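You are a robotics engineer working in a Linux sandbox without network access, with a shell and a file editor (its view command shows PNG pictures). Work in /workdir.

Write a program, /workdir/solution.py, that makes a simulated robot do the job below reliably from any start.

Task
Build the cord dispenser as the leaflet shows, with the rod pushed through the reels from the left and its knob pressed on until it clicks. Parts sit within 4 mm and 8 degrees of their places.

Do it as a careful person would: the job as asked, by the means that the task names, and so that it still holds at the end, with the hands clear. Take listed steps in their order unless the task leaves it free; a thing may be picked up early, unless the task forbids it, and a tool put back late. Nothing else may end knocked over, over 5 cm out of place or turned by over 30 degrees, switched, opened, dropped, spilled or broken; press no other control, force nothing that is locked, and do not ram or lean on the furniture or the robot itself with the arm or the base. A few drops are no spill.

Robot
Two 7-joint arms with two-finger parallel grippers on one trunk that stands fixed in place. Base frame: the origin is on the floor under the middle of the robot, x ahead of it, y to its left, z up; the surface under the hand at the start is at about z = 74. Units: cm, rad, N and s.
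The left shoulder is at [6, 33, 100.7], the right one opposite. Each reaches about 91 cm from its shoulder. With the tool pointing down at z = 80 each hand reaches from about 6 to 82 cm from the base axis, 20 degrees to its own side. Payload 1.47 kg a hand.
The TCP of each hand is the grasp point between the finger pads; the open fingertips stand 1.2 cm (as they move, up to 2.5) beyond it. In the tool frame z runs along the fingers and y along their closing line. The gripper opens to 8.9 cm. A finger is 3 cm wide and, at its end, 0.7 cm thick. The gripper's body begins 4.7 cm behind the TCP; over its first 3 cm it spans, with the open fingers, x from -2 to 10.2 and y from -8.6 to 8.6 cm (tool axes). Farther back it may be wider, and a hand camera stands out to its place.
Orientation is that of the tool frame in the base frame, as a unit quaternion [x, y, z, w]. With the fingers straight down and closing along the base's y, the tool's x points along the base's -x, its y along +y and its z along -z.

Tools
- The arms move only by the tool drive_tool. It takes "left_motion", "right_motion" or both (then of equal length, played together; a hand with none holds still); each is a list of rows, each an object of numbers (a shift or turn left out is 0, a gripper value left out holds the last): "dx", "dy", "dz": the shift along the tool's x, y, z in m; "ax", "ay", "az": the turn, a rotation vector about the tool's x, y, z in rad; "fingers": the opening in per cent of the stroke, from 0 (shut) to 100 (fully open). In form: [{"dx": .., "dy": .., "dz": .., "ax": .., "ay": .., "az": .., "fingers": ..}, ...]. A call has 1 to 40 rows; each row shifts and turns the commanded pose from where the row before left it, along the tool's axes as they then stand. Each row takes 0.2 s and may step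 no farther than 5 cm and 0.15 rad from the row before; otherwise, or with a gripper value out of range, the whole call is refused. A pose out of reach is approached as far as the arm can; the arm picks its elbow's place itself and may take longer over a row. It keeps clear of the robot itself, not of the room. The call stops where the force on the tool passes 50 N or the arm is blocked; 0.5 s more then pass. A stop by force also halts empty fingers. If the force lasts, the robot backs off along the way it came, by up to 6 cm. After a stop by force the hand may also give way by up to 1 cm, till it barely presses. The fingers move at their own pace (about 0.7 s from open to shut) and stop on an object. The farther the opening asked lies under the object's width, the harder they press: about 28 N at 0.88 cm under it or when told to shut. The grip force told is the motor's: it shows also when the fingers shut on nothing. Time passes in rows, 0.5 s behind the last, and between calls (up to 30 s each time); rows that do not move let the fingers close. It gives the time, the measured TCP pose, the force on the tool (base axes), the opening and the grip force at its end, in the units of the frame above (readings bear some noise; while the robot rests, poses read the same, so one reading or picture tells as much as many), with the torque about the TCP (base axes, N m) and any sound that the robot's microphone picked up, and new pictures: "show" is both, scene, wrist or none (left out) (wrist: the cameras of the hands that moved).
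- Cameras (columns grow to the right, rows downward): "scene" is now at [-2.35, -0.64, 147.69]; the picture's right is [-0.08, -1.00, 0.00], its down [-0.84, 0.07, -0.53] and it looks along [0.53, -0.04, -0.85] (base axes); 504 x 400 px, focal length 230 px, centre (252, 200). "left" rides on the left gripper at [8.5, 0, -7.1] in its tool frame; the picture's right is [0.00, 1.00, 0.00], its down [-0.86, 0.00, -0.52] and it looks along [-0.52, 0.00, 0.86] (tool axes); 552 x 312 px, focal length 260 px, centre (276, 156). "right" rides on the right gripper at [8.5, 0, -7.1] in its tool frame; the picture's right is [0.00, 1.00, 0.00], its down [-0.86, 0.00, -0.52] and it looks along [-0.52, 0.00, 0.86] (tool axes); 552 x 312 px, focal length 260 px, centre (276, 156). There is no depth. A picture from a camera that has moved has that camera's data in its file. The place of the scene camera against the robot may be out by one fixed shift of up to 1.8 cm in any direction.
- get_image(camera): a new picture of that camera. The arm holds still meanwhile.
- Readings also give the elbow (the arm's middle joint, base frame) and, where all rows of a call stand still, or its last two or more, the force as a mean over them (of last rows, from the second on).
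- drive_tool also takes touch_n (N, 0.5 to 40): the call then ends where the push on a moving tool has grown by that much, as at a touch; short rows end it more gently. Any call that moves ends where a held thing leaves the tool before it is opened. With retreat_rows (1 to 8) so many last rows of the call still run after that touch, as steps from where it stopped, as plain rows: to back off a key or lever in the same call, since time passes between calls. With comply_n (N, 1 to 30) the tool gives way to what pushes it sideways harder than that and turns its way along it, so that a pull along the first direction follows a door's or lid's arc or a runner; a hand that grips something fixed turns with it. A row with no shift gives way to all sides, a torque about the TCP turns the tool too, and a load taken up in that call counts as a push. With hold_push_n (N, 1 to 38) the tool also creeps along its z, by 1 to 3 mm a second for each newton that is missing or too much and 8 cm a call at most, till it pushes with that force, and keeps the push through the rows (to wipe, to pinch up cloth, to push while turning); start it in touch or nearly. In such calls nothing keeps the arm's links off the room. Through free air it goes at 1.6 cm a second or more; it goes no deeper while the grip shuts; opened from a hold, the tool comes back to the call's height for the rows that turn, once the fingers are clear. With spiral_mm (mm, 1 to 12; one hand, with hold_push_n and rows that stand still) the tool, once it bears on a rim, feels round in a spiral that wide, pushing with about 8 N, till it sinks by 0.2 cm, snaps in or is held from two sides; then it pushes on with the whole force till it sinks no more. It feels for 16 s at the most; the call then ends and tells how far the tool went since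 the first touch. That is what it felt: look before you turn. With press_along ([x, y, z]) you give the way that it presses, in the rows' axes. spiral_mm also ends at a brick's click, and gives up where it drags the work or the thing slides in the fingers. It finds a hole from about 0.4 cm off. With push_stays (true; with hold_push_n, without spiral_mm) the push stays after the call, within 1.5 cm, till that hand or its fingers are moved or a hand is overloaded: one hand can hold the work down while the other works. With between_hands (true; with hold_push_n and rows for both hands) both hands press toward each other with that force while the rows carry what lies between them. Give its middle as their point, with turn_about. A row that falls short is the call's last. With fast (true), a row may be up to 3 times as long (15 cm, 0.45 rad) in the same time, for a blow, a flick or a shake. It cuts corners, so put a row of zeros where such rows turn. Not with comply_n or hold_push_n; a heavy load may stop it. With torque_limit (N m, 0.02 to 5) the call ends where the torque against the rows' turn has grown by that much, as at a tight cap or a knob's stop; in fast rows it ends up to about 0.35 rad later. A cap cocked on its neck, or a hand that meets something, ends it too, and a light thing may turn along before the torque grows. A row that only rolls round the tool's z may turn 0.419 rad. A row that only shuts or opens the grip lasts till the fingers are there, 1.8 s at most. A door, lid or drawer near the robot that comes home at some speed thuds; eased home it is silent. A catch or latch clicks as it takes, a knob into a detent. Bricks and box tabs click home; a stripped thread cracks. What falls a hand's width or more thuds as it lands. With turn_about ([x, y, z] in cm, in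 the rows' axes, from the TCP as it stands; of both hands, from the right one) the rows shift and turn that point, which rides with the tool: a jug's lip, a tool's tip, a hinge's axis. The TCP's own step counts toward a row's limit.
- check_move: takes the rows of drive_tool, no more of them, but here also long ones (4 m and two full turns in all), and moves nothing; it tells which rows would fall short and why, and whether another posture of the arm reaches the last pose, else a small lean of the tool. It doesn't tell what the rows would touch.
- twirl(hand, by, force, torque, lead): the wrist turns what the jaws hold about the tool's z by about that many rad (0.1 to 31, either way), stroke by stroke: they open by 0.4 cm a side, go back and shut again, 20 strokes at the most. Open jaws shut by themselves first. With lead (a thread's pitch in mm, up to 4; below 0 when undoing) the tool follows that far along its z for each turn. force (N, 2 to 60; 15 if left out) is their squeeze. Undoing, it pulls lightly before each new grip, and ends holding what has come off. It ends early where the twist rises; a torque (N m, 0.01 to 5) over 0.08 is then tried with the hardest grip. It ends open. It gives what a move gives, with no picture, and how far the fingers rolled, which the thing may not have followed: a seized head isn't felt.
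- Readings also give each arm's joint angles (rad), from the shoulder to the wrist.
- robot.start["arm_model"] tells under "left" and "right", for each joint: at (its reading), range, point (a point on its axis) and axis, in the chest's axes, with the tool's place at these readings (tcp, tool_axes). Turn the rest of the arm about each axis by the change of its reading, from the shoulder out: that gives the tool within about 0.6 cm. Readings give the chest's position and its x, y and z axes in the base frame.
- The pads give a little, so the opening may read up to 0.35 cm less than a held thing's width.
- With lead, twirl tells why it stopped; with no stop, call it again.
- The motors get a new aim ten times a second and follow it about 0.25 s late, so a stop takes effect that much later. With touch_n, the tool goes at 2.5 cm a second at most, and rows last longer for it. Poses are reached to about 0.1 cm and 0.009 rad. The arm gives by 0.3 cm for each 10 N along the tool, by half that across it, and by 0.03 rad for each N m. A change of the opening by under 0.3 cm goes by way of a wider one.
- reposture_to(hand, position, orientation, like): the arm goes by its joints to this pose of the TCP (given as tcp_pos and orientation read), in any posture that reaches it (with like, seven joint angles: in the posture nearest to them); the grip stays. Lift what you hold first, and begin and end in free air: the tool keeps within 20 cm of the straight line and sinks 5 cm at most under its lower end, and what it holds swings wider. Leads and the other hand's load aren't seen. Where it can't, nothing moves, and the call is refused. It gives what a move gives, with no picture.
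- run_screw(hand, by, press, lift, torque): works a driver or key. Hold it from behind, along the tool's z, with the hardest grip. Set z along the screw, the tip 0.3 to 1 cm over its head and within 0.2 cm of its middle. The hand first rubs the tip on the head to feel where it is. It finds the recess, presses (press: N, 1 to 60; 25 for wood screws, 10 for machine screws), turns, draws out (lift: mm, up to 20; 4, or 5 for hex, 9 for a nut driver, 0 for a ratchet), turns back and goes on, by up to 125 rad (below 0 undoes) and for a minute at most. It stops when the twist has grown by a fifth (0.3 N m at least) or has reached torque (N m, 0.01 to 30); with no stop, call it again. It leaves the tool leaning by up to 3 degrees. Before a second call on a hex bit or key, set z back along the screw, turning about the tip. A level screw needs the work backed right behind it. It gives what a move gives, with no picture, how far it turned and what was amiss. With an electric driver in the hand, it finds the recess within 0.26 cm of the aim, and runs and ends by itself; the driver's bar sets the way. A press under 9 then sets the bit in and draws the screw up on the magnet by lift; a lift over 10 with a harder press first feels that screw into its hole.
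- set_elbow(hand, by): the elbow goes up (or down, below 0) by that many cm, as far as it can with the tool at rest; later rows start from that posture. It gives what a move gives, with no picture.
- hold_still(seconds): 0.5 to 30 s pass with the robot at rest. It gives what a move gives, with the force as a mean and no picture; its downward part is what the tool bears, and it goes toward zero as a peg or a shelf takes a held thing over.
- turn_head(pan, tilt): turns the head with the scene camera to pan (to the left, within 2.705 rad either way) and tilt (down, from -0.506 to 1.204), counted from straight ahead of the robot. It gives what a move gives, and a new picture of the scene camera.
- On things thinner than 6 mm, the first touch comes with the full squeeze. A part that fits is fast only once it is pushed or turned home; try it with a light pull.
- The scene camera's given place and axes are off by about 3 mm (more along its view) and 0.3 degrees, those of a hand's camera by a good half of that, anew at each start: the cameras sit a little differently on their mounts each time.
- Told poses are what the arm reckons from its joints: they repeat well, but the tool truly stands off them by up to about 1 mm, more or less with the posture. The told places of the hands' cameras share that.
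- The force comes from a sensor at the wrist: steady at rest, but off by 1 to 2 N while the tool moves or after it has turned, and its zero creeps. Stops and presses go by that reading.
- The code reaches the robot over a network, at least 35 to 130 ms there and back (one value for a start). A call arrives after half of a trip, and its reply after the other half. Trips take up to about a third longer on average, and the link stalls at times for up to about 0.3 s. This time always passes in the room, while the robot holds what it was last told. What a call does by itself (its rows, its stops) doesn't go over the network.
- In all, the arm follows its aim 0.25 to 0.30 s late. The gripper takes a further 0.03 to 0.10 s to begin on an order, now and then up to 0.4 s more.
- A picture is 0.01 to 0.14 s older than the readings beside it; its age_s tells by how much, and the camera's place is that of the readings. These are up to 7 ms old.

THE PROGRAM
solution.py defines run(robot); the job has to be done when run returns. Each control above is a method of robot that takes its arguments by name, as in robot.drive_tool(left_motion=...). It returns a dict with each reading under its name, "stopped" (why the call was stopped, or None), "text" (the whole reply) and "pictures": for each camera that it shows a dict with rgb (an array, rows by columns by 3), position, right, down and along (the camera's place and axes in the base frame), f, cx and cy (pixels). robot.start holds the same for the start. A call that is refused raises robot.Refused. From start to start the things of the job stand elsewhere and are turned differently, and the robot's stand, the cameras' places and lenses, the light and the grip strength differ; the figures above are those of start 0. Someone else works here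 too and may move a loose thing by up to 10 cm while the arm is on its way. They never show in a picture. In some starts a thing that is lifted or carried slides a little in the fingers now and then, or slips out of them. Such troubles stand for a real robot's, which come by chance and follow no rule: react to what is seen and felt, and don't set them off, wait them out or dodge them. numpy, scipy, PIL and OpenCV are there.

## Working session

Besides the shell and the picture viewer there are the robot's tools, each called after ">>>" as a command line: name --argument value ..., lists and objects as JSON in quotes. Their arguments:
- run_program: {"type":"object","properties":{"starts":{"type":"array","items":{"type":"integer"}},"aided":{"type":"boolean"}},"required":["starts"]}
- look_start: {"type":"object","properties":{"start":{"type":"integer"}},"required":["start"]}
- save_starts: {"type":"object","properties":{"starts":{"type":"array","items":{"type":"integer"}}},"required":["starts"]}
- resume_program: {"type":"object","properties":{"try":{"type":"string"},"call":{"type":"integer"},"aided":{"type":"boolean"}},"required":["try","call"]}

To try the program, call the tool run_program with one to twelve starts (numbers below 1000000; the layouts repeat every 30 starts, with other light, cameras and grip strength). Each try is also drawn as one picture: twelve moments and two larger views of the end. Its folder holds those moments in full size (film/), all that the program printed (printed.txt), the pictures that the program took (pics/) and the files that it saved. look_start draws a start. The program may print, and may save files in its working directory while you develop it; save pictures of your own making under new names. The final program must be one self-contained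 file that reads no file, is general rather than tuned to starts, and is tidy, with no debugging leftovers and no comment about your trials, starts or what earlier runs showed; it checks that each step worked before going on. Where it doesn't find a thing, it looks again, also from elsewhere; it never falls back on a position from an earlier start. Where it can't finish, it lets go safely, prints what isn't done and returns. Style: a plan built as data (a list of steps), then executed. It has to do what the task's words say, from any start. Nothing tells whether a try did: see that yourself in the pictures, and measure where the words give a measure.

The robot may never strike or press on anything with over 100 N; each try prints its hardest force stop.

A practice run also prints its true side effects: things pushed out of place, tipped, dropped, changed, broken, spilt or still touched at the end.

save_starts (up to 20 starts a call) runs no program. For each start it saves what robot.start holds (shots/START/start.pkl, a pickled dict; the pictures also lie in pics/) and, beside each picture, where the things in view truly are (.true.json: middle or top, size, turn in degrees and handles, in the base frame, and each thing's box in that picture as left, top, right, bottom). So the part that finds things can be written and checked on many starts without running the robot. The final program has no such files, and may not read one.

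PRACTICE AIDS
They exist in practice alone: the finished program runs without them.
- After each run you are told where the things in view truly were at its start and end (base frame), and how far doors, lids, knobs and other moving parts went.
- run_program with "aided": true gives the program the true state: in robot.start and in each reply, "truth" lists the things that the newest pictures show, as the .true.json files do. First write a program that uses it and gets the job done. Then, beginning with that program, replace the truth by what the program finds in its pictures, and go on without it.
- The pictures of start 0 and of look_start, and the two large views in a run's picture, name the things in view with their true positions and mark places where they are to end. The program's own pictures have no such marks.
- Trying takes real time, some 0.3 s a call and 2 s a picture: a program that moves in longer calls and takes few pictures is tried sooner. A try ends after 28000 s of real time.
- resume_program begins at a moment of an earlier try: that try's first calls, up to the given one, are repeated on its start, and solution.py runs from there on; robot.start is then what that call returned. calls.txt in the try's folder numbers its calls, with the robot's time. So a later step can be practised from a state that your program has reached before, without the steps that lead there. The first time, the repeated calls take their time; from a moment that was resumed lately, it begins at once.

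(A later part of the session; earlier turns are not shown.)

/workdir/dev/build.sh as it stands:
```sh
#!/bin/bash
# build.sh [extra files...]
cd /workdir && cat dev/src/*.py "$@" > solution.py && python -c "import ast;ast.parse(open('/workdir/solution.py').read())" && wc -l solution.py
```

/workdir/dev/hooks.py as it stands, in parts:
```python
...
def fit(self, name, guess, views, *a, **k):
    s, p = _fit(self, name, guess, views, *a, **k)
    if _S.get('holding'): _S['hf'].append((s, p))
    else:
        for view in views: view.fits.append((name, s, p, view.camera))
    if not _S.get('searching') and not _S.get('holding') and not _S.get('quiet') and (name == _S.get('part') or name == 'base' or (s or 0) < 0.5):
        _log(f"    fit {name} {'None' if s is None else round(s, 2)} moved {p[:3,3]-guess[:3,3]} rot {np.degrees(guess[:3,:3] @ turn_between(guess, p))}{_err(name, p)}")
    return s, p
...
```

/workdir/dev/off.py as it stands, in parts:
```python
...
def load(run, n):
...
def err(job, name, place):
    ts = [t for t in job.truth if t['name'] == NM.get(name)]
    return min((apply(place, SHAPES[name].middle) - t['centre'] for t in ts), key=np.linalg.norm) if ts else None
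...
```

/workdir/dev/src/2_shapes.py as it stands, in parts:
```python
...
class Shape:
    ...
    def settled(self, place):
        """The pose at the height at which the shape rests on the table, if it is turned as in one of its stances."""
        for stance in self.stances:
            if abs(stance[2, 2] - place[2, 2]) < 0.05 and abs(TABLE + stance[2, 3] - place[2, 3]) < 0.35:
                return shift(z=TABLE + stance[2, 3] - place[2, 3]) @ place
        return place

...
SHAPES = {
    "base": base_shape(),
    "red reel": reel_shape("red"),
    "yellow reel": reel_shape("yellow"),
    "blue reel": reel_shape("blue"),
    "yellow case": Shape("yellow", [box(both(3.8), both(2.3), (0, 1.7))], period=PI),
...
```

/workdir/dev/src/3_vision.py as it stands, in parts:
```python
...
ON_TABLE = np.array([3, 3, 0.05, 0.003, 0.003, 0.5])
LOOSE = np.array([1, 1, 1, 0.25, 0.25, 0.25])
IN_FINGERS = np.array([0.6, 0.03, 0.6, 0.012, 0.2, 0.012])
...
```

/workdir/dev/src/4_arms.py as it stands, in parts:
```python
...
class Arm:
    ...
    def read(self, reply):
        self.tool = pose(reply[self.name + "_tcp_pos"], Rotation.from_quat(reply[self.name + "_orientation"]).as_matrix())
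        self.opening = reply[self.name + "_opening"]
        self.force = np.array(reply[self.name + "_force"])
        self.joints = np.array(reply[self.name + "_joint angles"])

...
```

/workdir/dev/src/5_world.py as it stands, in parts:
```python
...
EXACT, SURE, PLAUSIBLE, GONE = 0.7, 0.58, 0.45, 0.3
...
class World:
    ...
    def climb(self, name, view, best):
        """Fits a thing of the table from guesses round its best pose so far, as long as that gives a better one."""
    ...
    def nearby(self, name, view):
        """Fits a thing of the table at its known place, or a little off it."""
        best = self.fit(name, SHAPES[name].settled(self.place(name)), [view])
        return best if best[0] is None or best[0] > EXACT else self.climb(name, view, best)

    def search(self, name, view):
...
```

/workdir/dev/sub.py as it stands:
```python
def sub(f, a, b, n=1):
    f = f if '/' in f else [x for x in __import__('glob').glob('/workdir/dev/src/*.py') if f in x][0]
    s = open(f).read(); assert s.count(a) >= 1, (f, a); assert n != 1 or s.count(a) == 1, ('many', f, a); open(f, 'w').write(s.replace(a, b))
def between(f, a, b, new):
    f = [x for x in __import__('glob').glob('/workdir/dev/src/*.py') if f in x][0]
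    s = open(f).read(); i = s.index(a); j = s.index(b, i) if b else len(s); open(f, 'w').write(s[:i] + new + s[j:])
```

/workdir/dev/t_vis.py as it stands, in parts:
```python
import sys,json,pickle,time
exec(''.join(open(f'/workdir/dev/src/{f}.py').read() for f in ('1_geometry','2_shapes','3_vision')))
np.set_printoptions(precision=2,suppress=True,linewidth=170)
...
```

```bash
cd /workdir; export OMP_NUM_THREADS=1 OPENBLAS_NUM_THREADS=1; python - <<'E'
exec(open('dev/sub.py').read())
sub('5_world','''        best = self.fit(name, SHAPES[name].settled(self.place(name)), [view])
        return best if best[0] is None or best[0] > EXACT else self.climb(name, view, best)
''','''        guess = SHAPES[name].settled(self.place(name))
        best = self.fit(name, guess, [view])
        if best[0] is None or best[0] > EXACT:
            return best
        score, place = self.fit(name, guess, [view], UNMOVED, reaches=(3, 2, 1.5))
        return self.climb(name, view, max(best, (score or 0, place), key=first))
''')
sub('3_vision','''LOOSE = np''','''UNMOVED = np.array([0.15, 0.15, 0.05, 0.003, 0.003, 0.025])
LOOSE = np''')
E
cat > /tmp/t.py <<'E'
exec(open('/workdir/dev/off.py').read())
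for run,n in (('027_start33',54),('026_start25',54),('027_start58',54),('027_start58',56),('027_start45',25),('026_start25',90)):
    job,v,arm=load(run,n); w=job.world
    s,p=w.nearby('base',v); print(run,n,round(s,2),err(job,'base',p))
E
python /tmp/t.py; dev/build.sh dev/hooks.py
```

```text
027_start33 54 0.72 [ 0.06 -0.07  0.15]
026_start25 54 0.67 [ 0.03 -0.05  0.15]
027_start58 54 0.68 [-0.04 -0.17  0.06]
027_start58 56 0.62 [-0.02  0.15  0.06]
027_start45 25 0.54 [0.03 0.52 0.03]
026_start25 90 0.54 [ 0.04 -0.22  0.06]
2192 solution.py
```

>>> run_program --starts '[34,36,37,39,40,41,43,44,48,49,88,75]' --aided true

```text
start 34: the program ran to its end; ended at 477 s after 286 calls; force stops 0; side effects: none; picture: runs/029_start34/film.png
truly, at the start (base frame, cm): dispenser base middle [46.8, 3.8, 77.1], turned -95.0 degrees; divider middle [41.2, 27.8, 76.6], turned -106.0 degrees; divider middle [39.2, 21.1, 76.6], turned -106.0 degrees; red cord reel middle [39.5, -28.8, 75.5], turned -100.0 degrees; yellow cord reel middle [51.3, -17.2, 75.5], turned -178.0 degrees; blue cord reel middle [41.5, -17.8, 75.5], turned 111.0 degrees; reel rod middle [46.2, 23.8, 76.7], turned -17.0 degrees; cord comb middle [33.9, -2.6, 75.5], turned 70.0 degrees; rod knob middle [53.9, -30.5, 75.1], turned 92.0 degrees; parts rest middle [42.3, 23.8, 75.4], turned -106.0 degrees; leaflet middle [69.1, -1.6, 87.3], turned -99.0 degrees; yellow sample case middle [40.0, -42.5, 74.8], turned -6.0 degrees
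truly, at the end (base frame, cm): dispenser base middle [46.8, 3.5, 77.1], turned -95.0 degrees; divider middle [48.1, 5.5, 77.4], turned -95.0 degrees; divider middle [47.8, 1.3, 77.4], turned -95.0 degrees; red cord reel middle [48.3, 7.4, 78.7], turned 175.0 degrees; yellow cord reel middle [48.0, 3.2, 78.7], turned 175.0 degrees; blue cord reel middle [47.6, -1.0, 78.7], turned 175.0 degrees; reel rod middle [48.0, 3.8, 78.9], turned -5.0 degrees; cord comb middle [42.6, 3.8, 77.1], turned 85.0 degrees; rod knob middle [47.3, -4.7, 78.9], turned -5.0 degrees; parts rest middle [42.3, 23.8, 75.4], turned -106.0 degrees; yellow sample case middle [40.0, -42.5, 74.8], turned -6.0 degrees; brown mailer left inner wall middle [38.7, -53.6, 74.1], turned to 0.0 degrees (shut 90.0, open 0.0); brown mailer left wall top middle [38.7, -57.0, 74.1], turned to 0.0 degrees (shut 90.0, open 0.0); leaflet middle [69.1, -1.6, 87.3], turned -99.0 degrees; brown mailer left outer wall middle [38.7, -60.5, 74.1], turned to -0.0 degrees (shut 90.0, open 0.0); brown mailer left front ear middle [30.3, -61.6, 74.1], turned to -0.0 degrees (shut 90.0, open 0.0)
truly, parts that move: brown mailer left inner wall turns from 90 (shut) to 0 (open) degrees: 0 at the start, 0 to 0 on the way, 0 at the end; brown mailer left wall top turns from 90 (shut) to 0 (open) degrees: 0 at the start, 0 to 0 on the way, 0 at the end; brown mailer left outer wall turns from 90 (shut) to 0 (open) degrees: -0 at the start, -0 to -0 on the way, -0 at the end; brown mailer left back ear turns from 90 (shut) to 0 (open) degrees: 0 at the start, 0 to 0 on the way, 0 at the end; brown mailer left front ear turns from 90 (shut) to 0 (open) degrees: -0 at the start, -0 to -0 on the way, -0 at the end
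calls 286 views 89 real 543 cpu 33

start 36: the program ran to its end; ended at 568 s after 334 calls; force stops 0; side effects: none; picture: runs/029_start36/film.png
truly, at the start (base frame, cm): dispenser base middle [46.8, 12.8, 77.1], turned -69.0 degrees; divider middle [41.6, 38.5, 76.6], turned -121.0 degrees; divider middle [38.0, 32.5, 76.6], turned -121.0 degrees; red cord reel middle [29.3, -14.3, 75.5], turned 87.0 degrees; yellow cord reel middle [51.4, -7.9, 75.5], turned -122.0 degrees; blue cord reel middle [37.0, -8.5, 75.5], turned -83.0 degrees; reel rod middle [45.5, 33.4, 76.7], turned -31.0 degrees; cord comb middle [32.7, 4.6, 75.5], turned 80.0 degrees; rod knob middle [51.7, -18.8, 75.1], turned 9.0 degrees; parts rest middle [41.7, 34.4, 75.4], turned -121.0 degrees; leaflet middle [70.6, 16.3, 87.3], turned -90.0 degrees; yellow sample case middle [40.0, -32.5, 74.8], turned -6.0 degrees
truly, at the end (base frame, cm): dispenser base middle [46.8, 12.4, 77.1], turned -91.0 degrees; divider middle [48.0, 14.5, 77.4], turned -91.0 degrees; divider middle [48.0, 10.2, 77.4], turned -91.0 degrees; red cord reel middle [48.0, 16.4, 78.7], turned -1.0 degrees; yellow cord reel middle [48.0, 12.1, 78.7], turned -1.0 degrees; blue cord reel middle [47.9, 7.9, 78.7], turned 179.0 degrees; reel rod middle [48.0, 12.6, 78.9], turned -1.0 degrees; cord comb middle [42.6, 12.4, 77.1], turned 89.0 degrees; rod knob middle [47.9, 4.2, 78.9], turned -1.0 degrees; yellow sample case middle [40.0, -32.5, 74.8], turned -6.0 degrees; parts rest middle [41.7, 34.4, 75.4], turned -121.0 degrees; brown mailer left inner wall middle [38.7, -43.6, 74.1], turned to 0.0 degrees (shut 90.0, open 0.0); brown mailer left wall top middle [38.7, -47.0, 74.1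], turned to 0.0 degrees (shut 90.0, open 0.0); green sample case middle [52.0, -39.5, 74.8], turned 5.0 degrees; leaflet middle [70.6, 16.3, 87.3], turned -90.0 degrees; brown mailer left outer wall middle [38.7, -50.5, 74.1], turned to -0.0 degrees (shut 90.0, open 0.0)
truly, parts that move: brown mailer left inner wall turns from 90 (shut) to 0 (open) degrees: 0 at the start, 0 to 0 on the way, 0 at the end; brown mailer left wall top turns from 90 (shut) to 0 (open) degrees: 0 at the start, 0 to 0 on the way, 0 at the end; brown mailer left outer wall turns from 90 (shut) to 0 (open) degrees: -0 at the start, -0 to -0 on the way, -0 at the end; brown mailer left front ear turns from 90 (shut) to 0 (open) degrees: -0 at the start, -0 to -0 on the way, -0 at the end; brown mailer left back ear turns from 90 (shut) to 0 (open) degrees: 0 at the start, 0 to 0 on the way, 0 at the end
Trouble on the way to 'comb on its pins': a part slipped out of the fingers.
calls 334 views 105 real 613 cpu 45

start 37: the program ran to its end; ended at 546 s after 327 calls; force stops 0; side effects: none; picture: runs/029_start37/film.png
truly, at the start (base frame, cm): dispenser base middle [50.9, 0.7, 77.1], turned -160.0 degrees; divider middle [52.1, 26.8, 76.6], turned -73.0 degrees; divider middle [54.2, 20.1, 76.6], turned -73.0 degrees; red cord reel middle [36.9, -35.1, 75.5], turned -53.0 degrees; yellow cord reel middle [59.8, -16.7, 75.5], turned -85.0 degrees; blue cord reel middle [40.5, -18.0, 75.5], turned -132.0 degrees; reel rod middle [58.5, 26.3, 76.7], turned 17.0 degrees; cord comb middle [39.2, 18.6, 75.5], turned -72.0 degrees; rod knob middle [52.8, -16.3, 75.1], turned -106.0 degrees; parts rest middle [55.3, 24.1, 75.4], turned -73.0 degrees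; yellow sample case middle [50.0, -42.5, 74.8], turned -6.0 degrees; leaflet middle [79.5, -9.4, 87.3], turned -76.0 degrees
truly, at the end (base frame, cm): dispenser base middle [51.0, 0.9, 77.1], turned -90.0 degrees; divider middle [52.1, 3.0, 77.4], turned -90.0 degrees; divider middle [52.2, -1.3, 77.4], turned -90.0 degrees; red cord reel middle [52.2, 4.9, 78.7], turned 0.0 degrees; yellow cord reel middle [52.2, 0.6, 78.7], turned 180.0 degrees; blue cord reel middle [52.1, -3.6, 78.7], turned -180.0 degrees; reel rod middle [52.2, 1.2, 78.9], turned 0.0 degrees; cord comb middle [46.8, 0.8, 77.1], turned -90.0 degrees; rod knob middle [52.2, -7.3, 78.9], turned 0.0 degrees; parts rest middle [55.2, 24.1, 75.4], turned -73.0 degrees; yellow sample case middle [50.0, -42.5, 74.8], turned -6.0 degrees; brown mailer left inner wall middle [48.7, -53.6, 74.1], turned to 0.0 degrees (shut 90.0, open 0.0); brown mailer left front ear middle [40.3, -61.6, 74.1], turned to -0.0 degrees (shut 90.0, open 0.0); brown mailer left outer wall middle [48.7, -60.5, 74.1], turned to -0.0 degrees (shut 90.0, open 0.0); brown mailer left back ear middle [57.1, -61.6, 74.1], turned to 0.0 degrees (shut 90.0, open 0.0)
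truly, parts that move: brown mailer left inner wall turns from 90 (shut) to 0 (open) degrees: 0 at the start, 0 to 0 on the way, 0 at the end; brown mailer left wall top turns from 90 (shut) to 0 (open) degrees: 0 at the start, 0 to 0 on the way, 0 at the end; brown mailer left front ear turns from 90 (shut) to 0 (open) degrees: -0 at the start, -0 to -0 on the way, -0 at the end; brown mailer left outer wall turns from 90 (shut) to 0 (open) degrees: -0 at the start, -0 to -0 on the way, -0 at the end; brown mailer left back ear turns from 90 (shut) to 0 (open) degrees: 0 at the start, 0 to 0 on the way, 0 at the end
Trouble on the way to 'knob on the rod': a part slipped out of the fingers.
calls 327 views 101 real 623 cpu 46

start 39: the program ran to its end; ended at 806 s after 470 calls; force stops 0; side effects: none; picture: runs/029_start39/film.png
truly, at the start (base frame, cm): dispenser base middle [54.3, 3.9, 77.1], turned 5.0 degrees; divider middle [56.0, 28.5, 76.6], turned -74.0 degrees; divider middle [57.9, 21.7, 76.6], turned -74.0 degrees; red cord reel middle [46.6, -12.1, 75.5], turned 149.0 degrees; yellow cord reel middle [62.9, -18.7, 75.5], turned -86.0 degrees; blue cord reel middle [37.2, -10.7, 75.5], turned 41.0 degrees; reel rod middle [62.4, 27.8, 76.7], turned 15.0 degrees; cord comb middle [42.7, 18.3, 75.5], turned 88.0 degrees; rod knob middle [54.5, -25.8, 75.1], turned 78.0 degrees; parts rest middle [59.1, 25.7, 75.4], turned -74.0 degrees; yellow sample case middle [50.0, -42.5, 74.8], turned -6.0 degrees; leaflet middle [81.1, 2.9, 87.3], turned -98.0 degrees
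truly, at the end (base frame, cm): dispenser base middle [54.2, 3.5, 77.1], turned -90.0 degrees; divider middle [55.3, 5.6, 77.4], turned -90.0 degrees; divider middle [55.4, 1.3, 77.4], turned -90.0 degrees; red cord reel middle [55.3, 7.5, 78.7], turned -180.0 degrees; yellow cord reel middle [55.4, 3.2, 78.7], turned 0.0 degrees; blue cord reel middle [55.4, -1.0, 78.7], turned 0.0 degrees; reel rod middle [55.4, 3.8, 78.9], turned 0.0 degrees; cord comb middle [50.0, 3.4, 77.1], turned 90.0 degrees; rod knob middle [55.4, -4.7, 78.9], turned -180.0 degrees; parts rest middle [59.1, 25.7, 75.4], turned -75.0 degrees; yellow sample case middle [50.0, -42.5, 74.8], turned -6.0 degrees; brown mailer left inner wall middle [48.7, -53.6, 74.1], turned to 0.0 degrees (shut 90.0, open 0.0); brown mailer left wall top middle [48.7, -57.0, 74.1], turned to 0.0 degrees (shut 90.0, open 0.0); brown mailer left front ear middle [40.3, -61.6, 74.1], turned to -0.0 degrees (shut 90.0, open 0.0); brown mailer left outer wall middle [48.7, -60.5, 74.1], turned to -0.0 degrees (shut 90.0, open 0.0); leaflet middle [81.1, 2.9, 87.3], turned -98.0 degrees
truly, parts that move: brown mailer left inner wall turns from 90 (shut) to 0 (open) degrees: 0 at the start, 0 to 0 on the way, 0 at the end; brown mailer left wall top turns from 90 (shut) to 0 (open) degrees: 0 at the start, 0 to 0 on the way, 0 at the end; brown mailer left outer wall turns from 90 (shut) to 0 (open) degrees: -0 at the start, -0 to -0 on the way, -0 at the end; brown mailer left back ear turns from 90 (shut) to 0 (open) degrees: 0 at the start, 0 to 0 on the way, 0 at the end; brown mailer left lid wing turns from 90 (shut) to 0 (open) degrees: 0 at the start, 0 to 0 on the way, 0 at the end; brown mailer left front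 ear turns from 90 (shut) to 0 (open) degrees: -0 at the start, -0 to -0 on the way, -0 at the end
Trouble on the way to 'knob on the rod': a part slipped out of the fingers.
Trouble on the way to 'knob on the rod': the knob could not be brought into the right grip.
calls 470 views 133 real 864 cpu 91

start 40: the program ran to its end; ended at 534 s after 311 calls; force stops 0; side effects: none; picture: runs/029_start40/film.png
truly, at the start (base frame, cm): dispenser base middle [45.2, 2.5, 77.1], turned 62.0 degrees; divider middle [30.1, 27.3, 76.6], turned -62.0 degrees; divider middle [33.4, 21.1, 76.6], turned -62.0 degrees; red cord reel middle [48.2, -34.1, 75.5], turned 144.0 degrees; yellow cord reel middle [42.0, -12.6, 75.5], turned 2.0 degrees; blue cord reel middle [28.0, -14.5, 75.5], turned 18.0 degrees; reel rod middle [36.5, 28.0, 76.7], turned 28.0 degrees; cord comb middle [28.5, 5.0, 75.5], turned 123.0 degrees; rod knob middle [47.9, -21.1, 75.1], turned -171.0 degrees; parts rest middle [33.7, 25.3, 75.4], turned -62.0 degrees; leaflet middle [72.4, 0.5, 87.3], turned -98.0 degrees; yellow sample case middle [40.0, -42.5, 74.8], turned -6.0 degrees
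truly, at the end (base frame, cm): dispenser base middle [44.7, 2.7, 77.1], turned -93.0 degrees; divider middle [46.0, 4.8, 77.4], turned -93.0 degrees; divider middle [45.8, 0.5, 77.4], turned -93.0 degrees; red cord reel middle [46.1, 6.7, 78.7], turned 177.0 degrees; yellow cord reel middle [45.9, 2.4, 78.7], turned -3.0 degrees; blue cord reel middle [45.6, -1.7, 78.7], turned -3.0 degrees; reel rod middle [45.9, 3.0, 78.9], turned -3.0 degrees; cord comb middle [40.5, 3.0, 77.1], turned -93.0 degrees; rod knob middle [45.4, -5.5, 78.9], turned 177.0 degrees; parts rest middle [33.7, 25.3, 75.4], turned -62.0 degrees; yellow sample case middle [40.0, -42.5, 74.8], turned -6.0 degrees; brown mailer left inner wall middle [38.7, -53.6, 74.1], turned to 0.0 degrees (shut 90.0, open 0.0); green sample case middle [52.0, -49.5, 74.8], turned 5.0 degrees; brown mailer left wall top middle [38.7, -57.0, 74.1], turned to 0.0 degrees (shut 90.0, open 0.0); leaflet middle [72.4, 0.5, 87.3], turned -98.0 degrees; brown mailer left outer wall middle [38.7, -60.5, 74.1], turned to -0.0 degrees (shut 90.0, open 0.0)
truly, parts that move: brown mailer left inner wall turns from 90 (shut) to 0 (open) degrees: 0 at the start, 0 to 0 on the way, 0 at the end; brown mailer left wall top turns from 90 (shut) to 0 (open) degrees: 0 at the start, 0 to 0 on the way, 0 at the end; brown mailer left back ear turns from 90 (shut) to 0 (open) degrees: 0 at the start, 0 to 0 on the way, 0 at the end; brown mailer left outer wall turns from 90 (shut) to 0 (open) degrees: -0 at the start, -0 to -0 on the way, -0 at the end; brown mailer left front ear turns from 90 (shut) to 0 (open) degrees: -0 at the start, -0 to -0 on the way, -0 at the end
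calls 311 views 95 real 619 cpu 36

start 41: the program ran to its end; ended at 495 s after 298 calls; force stops 0; side effects: none; picture: runs/029_start41/film.png
truly, at the start (base frame, cm): dispenser base middle [53.0, 3.8, 77.1], turned -162.0 degrees; divider middle [48.5, 28.0, 76.6], turned -91.0 degrees; divider middle [48.4, 21.0, 76.6], turned -91.0 degrees; red cord reel middle [38.4, -27.3, 75.5], turned -56.0 degrees; yellow cord reel middle [59.0, -17.5, 75.5], turned 56.0 degrees; blue cord reel middle [44.0, -10.9, 75.5], turned 119.0 degrees; reel rod middle [54.5, 25.5, 76.7], turned -1.0 degrees; cord comb middle [35.2, -12.6, 75.5], turned 108.0 degrees; rod knob middle [47.1, -18.2, 75.1], turned 0.0 degrees; parts rest middle [50.7, 24.4, 75.4], turned -91.0 degrees
truly, at the end (base frame, cm): dispenser base middle [53.1, 3.3, 77.1], turned -90.0 degrees; divider middle [54.3, 5.4, 77.4], turned -90.0 degrees; divider middle [54.3, 1.1, 77.4], turned -90.0 degrees; red cord reel middle [54.3, 7.3, 78.7], turned 0.0 degrees; yellow cord reel middle [54.2, 3.0, 78.7], turned -1.0 degrees; blue cord reel middle [54.2, -1.2, 78.7], turned 0.0 degrees; reel rod middle [54.3, 3.6, 78.9], turned 0.0 degrees; cord comb middle [48.9, 3.3, 77.1], turned 89.0 degrees; parts rest middle [50.7, 24.4, 75.4], turned -91.0 degrees; yellow sample case middle [50.0, -42.5, 74.8], turned -6.0 degrees; brown mailer left inner wall middle [48.7, -53.6, 74.1], turned to 0.0 degrees (shut 90.0, open 0.0); brown mailer left wall top middle [48.7, -57.0, 74.1], turned to 0.0 degrees (shut 90.0, open 0.0); brown mailer left front ear middle [40.3, -61.6, 74.1], turned to -0.0 degrees (shut 90.0, open 0.0); green sample case middle [62.0, -49.5, 74.8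], turned 5.0 degrees; brown mailer left outer wall middle [48.7, -60.5, 74.1], turned to -0.0 degrees (shut 90.0, open 0.0); leaflet middle [80.2, 4.2, 87.3], turned -79.0 degrees
truly, parts that move: brown mailer left inner wall turns from 90 (shut) to 0 (open) degrees: 0 at the start, 0 to 0 on the way, 0 at the end; brown mailer left wall top turns from 90 (shut) to 0 (open) degrees: 0 at the start, 0 to 0 on the way, 0 at the end; brown mailer left front ear turns from 90 (shut) to 0 (open) degrees: -0 at the start, -0 to -0 on the way, -0 at the end; brown mailer left outer wall turns from 90 (shut) to 0 (open) degrees: -0 at the start, -0 to -0 on the way, -0 at the end; brown mailer left back ear turns from 90 (shut) to 0 (open) degrees: 0 at the start, 0 to 0 on the way, 0 at the end; brown mailer left lid wing turns from 90 (shut) to 0 (open) degrees: 0 at the start, 0 to 0 on the way, 0 at the end
calls 298 views 89 real 561 cpu 37

start 43: the program ran to its end; ended at 926 s after 462 calls; force stops 0; side effects: none; picture: runs/029_start43/film.png
truly, at the start (base frame, cm): dispenser base middle [59.9, -2.9, 77.1], turned -79.0 degrees; divider middle [40.5, 27.8, 76.6], turned -85.0 degrees; divider middle [41.1, 20.8, 76.6], turned -85.0 degrees; red cord reel middle [51.0, -33.6, 75.5], turned -66.0 degrees; yellow cord reel middle [60.0, -18.0, 75.5], turned -136.0 degrees; blue cord reel middle [39.6, -11.9, 75.5], turned -54.0 degrees; reel rod middle [46.7, 25.9, 76.7], turned 5.0 degrees; cord comb middle [49.1, 7.6, 75.5], turned 83.0 degrees; rod knob middle [68.5, -26.0, 75.1], turned -87.0 degrees; parts rest middle [43.0, 24.5, 75.4], turned -85.0 degrees
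truly, at the end (base frame, cm): dispenser base middle [59.9, -3.4, 77.1], turned -101.0 degrees; red cord reel middle [61.8, 0.3, 78.7], turned 169.0 degrees; yellow cord reel middle [61.0, -3.9, 78.7], turned -11.0 degrees; blue cord reel middle [60.2, -8.0, 78.7], turned -11.0 degrees; reel rod middle [61.1, -3.4, 78.9], turned -11.0 degrees; cord comb middle [53.1, -0.3, 74.8], turned 79.0 degrees; rod knob middle [59.4, -11.7, 78.9], turned 169.0 degrees; parts rest middle [43.0, 24.5, 75.4], turned -85.0 degrees; yellow sample case middle [50.0, -42.5, 74.8], turned -6.0 degrees; brown mailer left inner wall middle [48.7, -53.6, 74.1], turned to 0.0 degrees (shut 90.0, open 0.0); brown mailer left wall top middle [48.7, -57.0, 74.1], turned to 0.0 degrees (shut 90.0, open 0.0); brown mailer left front ear middle [40.3, -61.6, 74.1], turned to -0.0 degrees (shut 90.0, open 0.0); brown mailer left outer wall middle [48.7, -60.5, 74.1], turned to -0.0 degrees (shut 90.0, open 0.0); brown mailer left back ear middle [57.1, -61.6, 74.1], turned to 0.0 degrees (shut 90.0, open 0.0)
truly, parts that move: brown mailer left inner wall turns from 90 (shut) to 0 (open) degrees: 0 at the start, 0 to 0 on the way, 0 at the end; brown mailer left wall top turns from 90 (shut) to 0 (open) degrees: 0 at the start, 0 to 0 on the way, 0 at the end; brown mailer left front ear turns from 90 (shut) to 0 (open) degrees: -0 at the start, -0 to -0 on the way, -0 at the end; brown mailer left outer wall turns from 90 (shut) to 0 (open) degrees: -0 at the start, -0 to -0 on the way, -0 at the end; brown mailer left back ear turns from 90 (shut) to 0 (open) degrees: 0 at the start, 0 to 0 on the way, 0 at the end; brown mailer left lid wing turns from 90 (shut) to 0 (open) degrees: 0 at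 the start, 0 to 0 on the way, 0 at the end
Trouble on the way to 'comb on its pins': a part slipped out of the fingers.
Trouble on the way to 'comb on its pins': the fingers did not close on the comb.
Trouble on the way to 'comb on its pins': the fingers did not close on the comb.
Trouble on the way to 'comb on its pins': the fingers did not close on the comb.
Trouble on the way to 'comb on its pins': the fingers did not close on the comb.
Trouble on the way to 'comb on its pins': the fingers did not close on the comb.
Trouble on the way to 'comb on its pins': the fingers did not close on the comb.
Trouble on the way to 'comb on its pins': the fingers did not close on the comb.
Trouble on the way to 'comb on its pins': the fingers did not close on the comb.
Not done: comb on its pins
calls 462 views 136 real 1014 cpu 225

start 44: the program ran to its end; ended at 478 s after 296 calls; force stops 0; side effects: none; picture: runs/029_start44/film.png
truly, at the start (base frame, cm): dispenser base middle [40.7, 3.7, 77.1], turned -88.0 degrees; divider middle [47.7, 30.3, 76.6], turned -92.0 degrees; divider middle [47.5, 23.3, 76.6], turned -92.0 degrees; red cord reel middle [26.5, -27.7, 75.5], turned -24.0 degrees; yellow cord reel middle [41.0, -19.2, 75.5], turned 154.0 degrees; blue cord reel middle [29.2, -17.5, 75.5], turned -64.0 degrees; reel rod middle [53.6, 27.7, 76.7], turned -2.0 degrees; cord comb middle [28.4, 9.1, 75.5], turned -60.0 degrees; rod knob middle [39.2, -27.8, 75.1], turned 68.0 degrees; parts rest middle [49.8, 26.7, 75.4], turned -92.0 degrees; leaflet middle [71.0, -3.3, 87.3], turned -82.0 degrees; yellow sample case middle [40.0, -42.5, 74.8], turned -6.0 degrees
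truly, at the end (base frame, cm): dispenser base middle [40.8, 3.3, 77.1], turned -88.0 degrees; divider middle [41.9, 5.4, 77.4], turned -88.0 degrees; divider middle [42.1, 1.1, 77.4], turned -88.0 degrees; red cord reel middle [41.8, 7.3, 78.7], turned -178.0 degrees; yellow cord reel middle [42.0, 3.0, 78.7], turned -178.0 degrees; blue cord reel middle [42.1, -1.1, 78.7], turned -178.0 degrees; reel rod middle [42.0, 3.6, 78.9], turned 2.0 degrees; cord comb middle [36.6, 3.1, 77.1], turned 92.0 degrees; rod knob middle [42.3, -4.9, 78.9], turned -178.0 degrees; parts rest middle [49.8, 26.7, 75.4], turned -92.0 degrees; yellow sample case middle [40.0, -42.5, 74.8], turned -6.0 degrees; brown mailer left inner wall middle [38.7, -53.6, 74.1], turned to 0.0 degrees (shut 90.0, open 0.0); brown mailer left wall top middle [38.7, -57.0, 74.1], turned to 0.0 degrees (shut 90.0, open 0.0); brown mailer left outer wall middle [38.7, -60.5, 74.1], turned to -0.0 degrees (shut 90.0, open 0.0); leaflet middle [71.0, -3.3, 87.3], turned -82.0 degrees; brown mailer left front ear middle [30.3, -61.6, 74.1], turned to -0.0 degrees (shut 90.0, open 0.0)
truly, parts that move: brown mailer left inner wall turns from 90 (shut) to 0 (open) degrees: 0 at the start, 0 to 0 on the way, 0 at the end; brown mailer left wall top turns from 90 (shut) to 0 (open) degrees: 0 at the start, 0 to 0 on the way, 0 at the end; brown mailer left outer wall turns from 90 (shut) to 0 (open) degrees: -0 at the start, -0 to -0 on the way, -0 at the end; brown mailer left front ear turns from 90 (shut) to 0 (open) degrees: -0 at the start, -0 to -0 on the way, -0 at the end; brown mailer left back ear turns from 90 (shut) to 0 (open) degrees: 0 at the start, 0 to 0 on the way, 0 at the end; brown mailer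 front wall turns from 90 (shut) to 0 (open) degrees: 0 at the start, 0 to 0 on the way, 0 at the end
calls 296 views 93 real 547 cpu 34

start 48: the program ran to its end; ended at 482 s after 282 calls; force stops 0; side effects: none; picture: runs/029_start48/film.png
truly, at the start (base frame, cm): dispenser base middle [52.5, 6.1, 77.1], turned -103.0 degrees; divider middle [34.3, 31.6, 76.6], turned -69.0 degrees; divider middle [36.7, 25.0, 76.6], turned -69.0 degrees; red cord reel middle [35.1, -18.8, 75.5], turned -2.0 degrees; yellow cord reel middle [52.6, -15.1, 75.5], turned 127.0 degrees; blue cord reel middle [35.6, -5.9, 75.5], turned 10.0 degrees; reel rod middle [40.7, 31.5, 76.7], turned 21.0 degrees; cord comb middle [35.3, 5.8, 75.5], turned 35.0 degrees; rod knob middle [42.1, -15.4, 75.1], turned 61.0 degrees; parts rest middle [37.6, 29.1, 75.4], turned -69.0 degrees; leaflet middle [77.6, 4.7, 87.3], turned -98.0 degrees; yellow sample case middle [45.0, -37.5, 74.8], turned -6.0 degrees
truly, at the end (base frame, cm): dispenser base middle [52.1, 5.9, 77.1], turned -105.0 degrees; divider middle [53.7, 7.7, 77.4], turned -105.0 degrees; divider middle [52.6, 3.5, 77.4], turned -105.0 degrees; red cord reel middle [54.2, 9.5, 78.7], turned -15.0 degrees; yellow cord reel middle [53.1, 5.4, 78.7], turned -15.0 degrees; blue cord reel middle [52.1, 1.4, 78.7], turned -15.0 degrees; reel rod middle [53.3, 5.9, 78.9], turned -15.0 degrees; cord comb middle [48.0, 7.0, 77.1], turned 75.0 degrees; rod knob middle [51.1, -2.3, 78.9], turned -15.0 degrees; parts rest middle [37.5, 29.1, 75.4], turned -69.0 degrees; yellow sample case middle [45.0, -37.5, 74.8], turned -6.0 degrees; brown mailer left inner wall middle [43.7, -48.6, 74.1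], turned to 0.0 degrees (shut 90.0, open 0.0); brown mailer left wall top middle [43.7, -52.0, 74.1], turned to 0.0 degrees (shut 90.0, open 0.0); green sample case middle [57.0, -44.5, 74.8], turned 5.0 degrees; brown mailer left outer wall middle [43.7, -55.5, 74.1], turned to -0.0 degrees (shut 90.0, open 0.0); brown mailer left front ear middle [35.2, -56.6, 74.1], turned to -0.0 degrees (shut 90.0, open 0.0)
truly, parts that move: brown mailer left inner wall turns from 90 (shut) to 0 (open) degrees: 0 at the start, 0 to 0 on the way, 0 at the end; brown mailer left wall top turns from 90 (shut) to 0 (open) degrees: 0 at the start, 0 to 0 on the way, 0 at the end; brown mailer left outer wall turns from 90 (shut) to 0 (open) degrees: -0 at the start, -0 to -0 on the way, -0 at the end; brown mailer left back ear turns from 90 (shut) to 0 (open) degrees: 0 at the start, 0 to 0 on the way, 0 at the end; brown mailer left lid wing turns from 90 (shut) to 0 (open) degrees: 0 at the start, 0 to 0 on the way, 0 at the end; brown mailer left front ear turns from 90 (shut) to 0 (open) degrees: -0 at the start, -0 to -0 on the way, -0 at the end
calls 282 views 85 real 563 cpu 31

start 49: the program ran to its end; ended at 513 s after 295 calls; force stops 0; side effects: none; picture: runs/029_start49/film.png
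truly, at the start (base frame, cm): dispenser base middle [44.6, -8.1, 77.1], turned -166.0 degrees; divider middle [47.4, 24.6, 76.6], turned -121.0 degrees; divider middle [43.7, 18.7, 76.6], turned -121.0 degrees; red cord reel middle [33.9, -33.5, 75.5], turned -65.0 degrees; yellow cord reel middle [45.6, -26.0, 75.5], turned 49.0 degrees; blue cord reel middle [25.9, -10.1, 75.5], turned 82.0 degrees; reel rod middle [51.2, 19.5, 76.7], turned -31.0 degrees; cord comb middle [33.4, 4.9, 75.5], turned -16.0 degrees; rod knob middle [54.1, -24.5, 75.1], turned -128.0 degrees; leaflet middle [69.8, -11.0, 87.3], turned -92.0 degrees; yellow sample case middle [40.0, -42.5, 74.8], turned -6.0 degrees; parts rest middle [47.5, 20.5, 75.4], turned -121.0 degrees; green sample case middle [52.0, -49.5, 74.8], turned 5.0 degrees
truly, at the end (base frame, cm): dispenser base middle [45.3, -9.3, 77.1], turned -91.0 degrees; divider middle [46.5, -7.3, 77.4], turned -91.0 degrees; divider middle [46.4, -11.5, 77.4], turned -91.0 degrees; red cord reel middle [46.5, -5.3, 78.7], turned -1.0 degrees; yellow cord reel middle [46.4, -9.6, 78.7], turned -1.0 degrees; blue cord reel middle [46.4, -13.6, 78.7], turned -1.0 degrees; reel rod middle [46.5, -9.0, 78.9], turned -1.0 degrees; cord comb middle [41.0, -9.3, 77.1], turned 89.0 degrees; rod knob middle [46.4, -17.5, 78.9], turned 179.0 degrees; parts rest middle [47.4, 20.5, 75.4], turned -121.0 degrees; yellow sample case middle [40.0, -42.5, 74.8], turned -6.0 degrees; brown mailer left inner wall middle [38.7, -53.6, 74.1], turned to 0.0 degrees (shut 90.0, open 0.0); green sample case middle [52.0, -49.5, 74.8], turned 5.0 degrees; brown mailer left wall top middle [38.7, -57.0, 74.1], turned to 0.0 degrees (shut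 90.0, open 0.0); brown mailer left outer wall middle [38.7, -60.5, 74.1], turned to -0.0 degrees (shut 90.0, open 0.0); brown mailer left front ear middle [30.3, -61.6, 74.1], turned to -0.0 degrees (shut 90.0, open 0.0)
truly, parts that move: brown mailer left inner wall turns from 90 (shut) to 0 (open) degrees: 0 at the start, 0 to 0 on the way, 0 at the end; brown mailer left wall top turns from 90 (shut) to 0 (open) degrees: 0 at the start, 0 to 0 on the way, 0 at the end; brown mailer left front ear turns from 90 (shut) to 0 (open) degrees: -0 at the start, -0 to -0 on the way, -0 at the end; brown mailer left outer wall turns from 90 (shut) to 0 (open) degrees: -0 at the start, -0 to -0 on the way, -0 at the end; brown mailer left back ear turns from 90 (shut) to 0 (open) degrees: 0 at the start, 0 to 0 on the way, 0 at the end
calls 295 views 89 real 575 cpu 30

start 88: the program ran to its end; ended at 495 s after 298 calls; force stops 0; side effects: none; picture: runs/029_start88/film.png
truly, at the start (base frame, cm): dispenser base middle [40.7, 2.5, 77.1], turned 78.0 degrees; divider middle [29.2, 27.3, 76.6], turned -80.0 degrees; divider middle [30.5, 20.4, 76.6], turned -80.0 degrees; red cord reel middle [45.6, -29.0, 75.5], turned 76.0 degrees; yellow cord reel middle [44.5, -19.7, 75.5], turned 19.0 degrees; blue cord reel middle [32.1, -21.8, 75.5], turned -83.0 degrees; reel rod middle [35.5, 26.1, 76.7], turned 10.0 degrees; cord comb middle [40.3, -10.1, 75.5], turned 178.0 degrees; rod knob middle [37.8, -15.4, 75.1], turned -168.0 degrees; parts rest middle [32.1, 24.3, 75.4], turned -80.0 degrees; leaflet middle [73.2, -2.9, 87.3], turned -76.0 degrees; yellow sample case middle [40.0, -42.5, 74.8], turned -6.0 degrees
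truly, at the end (base frame, cm): dispenser base middle [46.6, 5.8, 77.1], turned -90.0 degrees; divider middle [47.7, 7.9, 77.4], turned -90.0 degrees; divider middle [47.7, 3.6, 77.4], turned -90.0 degrees; red cord reel middle [47.7, 9.9, 78.7], turned 180.0 degrees; yellow cord reel middle [47.8, 5.6, 78.7], turned 180.0 degrees; blue cord reel middle [47.7, 1.4, 78.7], turned 180.0 degrees; reel rod middle [47.8, 6.2, 78.9], turned 0.0 degrees; cord comb middle [42.4, 5.8, 77.1], turned 90.0 degrees; rod knob middle [47.8, -2.3, 78.9], turned 180.0 degrees; parts rest middle [32.1, 24.3, 75.4], turned -80.0 degrees; yellow sample case middle [40.0, -42.5, 74.8], turned -6.0 degrees; brown mailer left inner wall middle [38.7, -53.6, 74.1], turned to 0.0 degrees (shut 90.0, open 0.0); green sample case middle [52.0, -49.5, 74.8], turned 5.0 degrees; brown mailer left wall top middle [38.7, -57.0, 74.1], turned to 0.0 degrees (shut 90.0, open 0.0); brown mailer left outer wall middle [38.7, -60.5, 74.1], turned to -0.0 degrees (shut 90.0, open 0.0); brown mailer left front ear middle [30.2, -61.6, 74.1], turned to -0.0 degrees (shut 90.0, open 0.0)
truly, parts that move: brown mailer left inner wall turns from 90 (shut) to 0 (open) degrees: 0 at the start, 0 to 0 on the way, 0 at the end; brown mailer left wall top turns from 90 (shut) to 0 (open) degrees: 0 at the start, 0 to 0 on the way, 0 at the end; brown mailer left outer wall turns from 90 (shut) to 0 (open) degrees: -0 at the start, -0 to -0 on the way, -0 at the end; brown mailer left front ear turns from 90 (shut) to 0 (open) degrees: -0 at the start, -0 to -0 on the way, -0 at the end
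calls 298 views 91 real 574 cpu 43

start 75: the program ran to its end; ended at 521 s after 292 calls; force stops 0; side effects: none; picture: runs/029_start75/film.png
truly, at the start (base frame, cm): dispenser base middle [50.2, 1.1, 77.1], turned -84.0 degrees; divider middle [57.7, 29.5, 76.6], turned -84.0 degrees; divider middle [58.4, 22.6, 76.6], turned -84.0 degrees; red cord reel middle [43.1, -32.6, 75.5], turned -150.0 degrees; yellow cord reel middle [60.9, -16.6, 75.5], turned -64.0 degrees; blue cord reel middle [48.3, -19.7, 75.5], turned 41.0 degrees; reel rod middle [63.9, 27.8, 76.7], turned 6.0 degrees; cord comb middle [62.1, 4.0, 75.5], turned 98.0 degrees; rod knob middle [56.4, -26.1, 75.1], turned -168.0 degrees; parts rest middle [60.3, 26.3, 75.4], turned -84.0 degrees
truly, at the end (base frame, cm): dispenser base middle [50.0, 1.0, 77.1], turned -83.0 degrees; divider middle [50.9, 3.3, 77.4], turned -83.0 degrees; divider middle [51.4, -1.0, 77.4], turned -83.0 degrees; red cord reel middle [50.7, 5.1, 78.7], turned -173.0 degrees; yellow cord reel middle [51.2, 0.9, 78.7], turned -173.0 degrees; blue cord reel middle [51.7, -3.3, 78.7], turned 7.0 degrees; reel rod middle [51.1, 1.5, 78.9], turned 7.0 degrees; cord comb middle [45.8, 0.6, 77.1], turned 97.0 degrees; rod knob middle [52.1, -7.0, 78.9], turned -173.0 degrees; parts rest middle [60.1, 26.3, 75.4], turned -84.0 degrees; yellow sample case middle [50.0, -42.5, 74.8], turned -6.0 degrees; brown mailer left inner wall middle [48.7, -53.6, 74.1], turned to 0.0 degrees (shut 90.0, open 0.0); brown mailer left wall top middle [48.7, -57.0, 74.1], turned to 0.0 degrees (shut 90.0, open 0.0); brown mailer left front ear middle [40.2, -61.6, 74.1], turned to -0.0 degrees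 (shut 90.0, open 0.0); brown mailer left outer wall middle [48.7, -60.5, 74.1], turned to -0.0 degrees (shut 90.0, open 0.0); leaflet middle [82.7, 6.6, 87.3], turned -104.0 degrees
truly, parts that move: brown mailer left inner wall turns from 90 (shut) to 0 (open) degrees: 0 at the start, 0 to 0 on the way, 0 at the end; brown mailer left wall top turns from 90 (shut) to 0 (open) degrees: 0 at the start, 0 to 0 on the way, 0 at the end; brown mailer left outer wall turns from 90 (shut) to 0 (open) degrees: -0 at the start, -0 to -0 on the way, -0 at the end; brown mailer left front ear turns from 90 (shut) to 0 (open) degrees: -0 at the start, -0 to -0 on the way, -0 at the end; brown mailer left back ear turns from 90 (shut) to 0 (open) degrees: 0 at the start, 0 to 0 on the way, 0 at the end
calls 292 views 92 real 588 cpu 53
```

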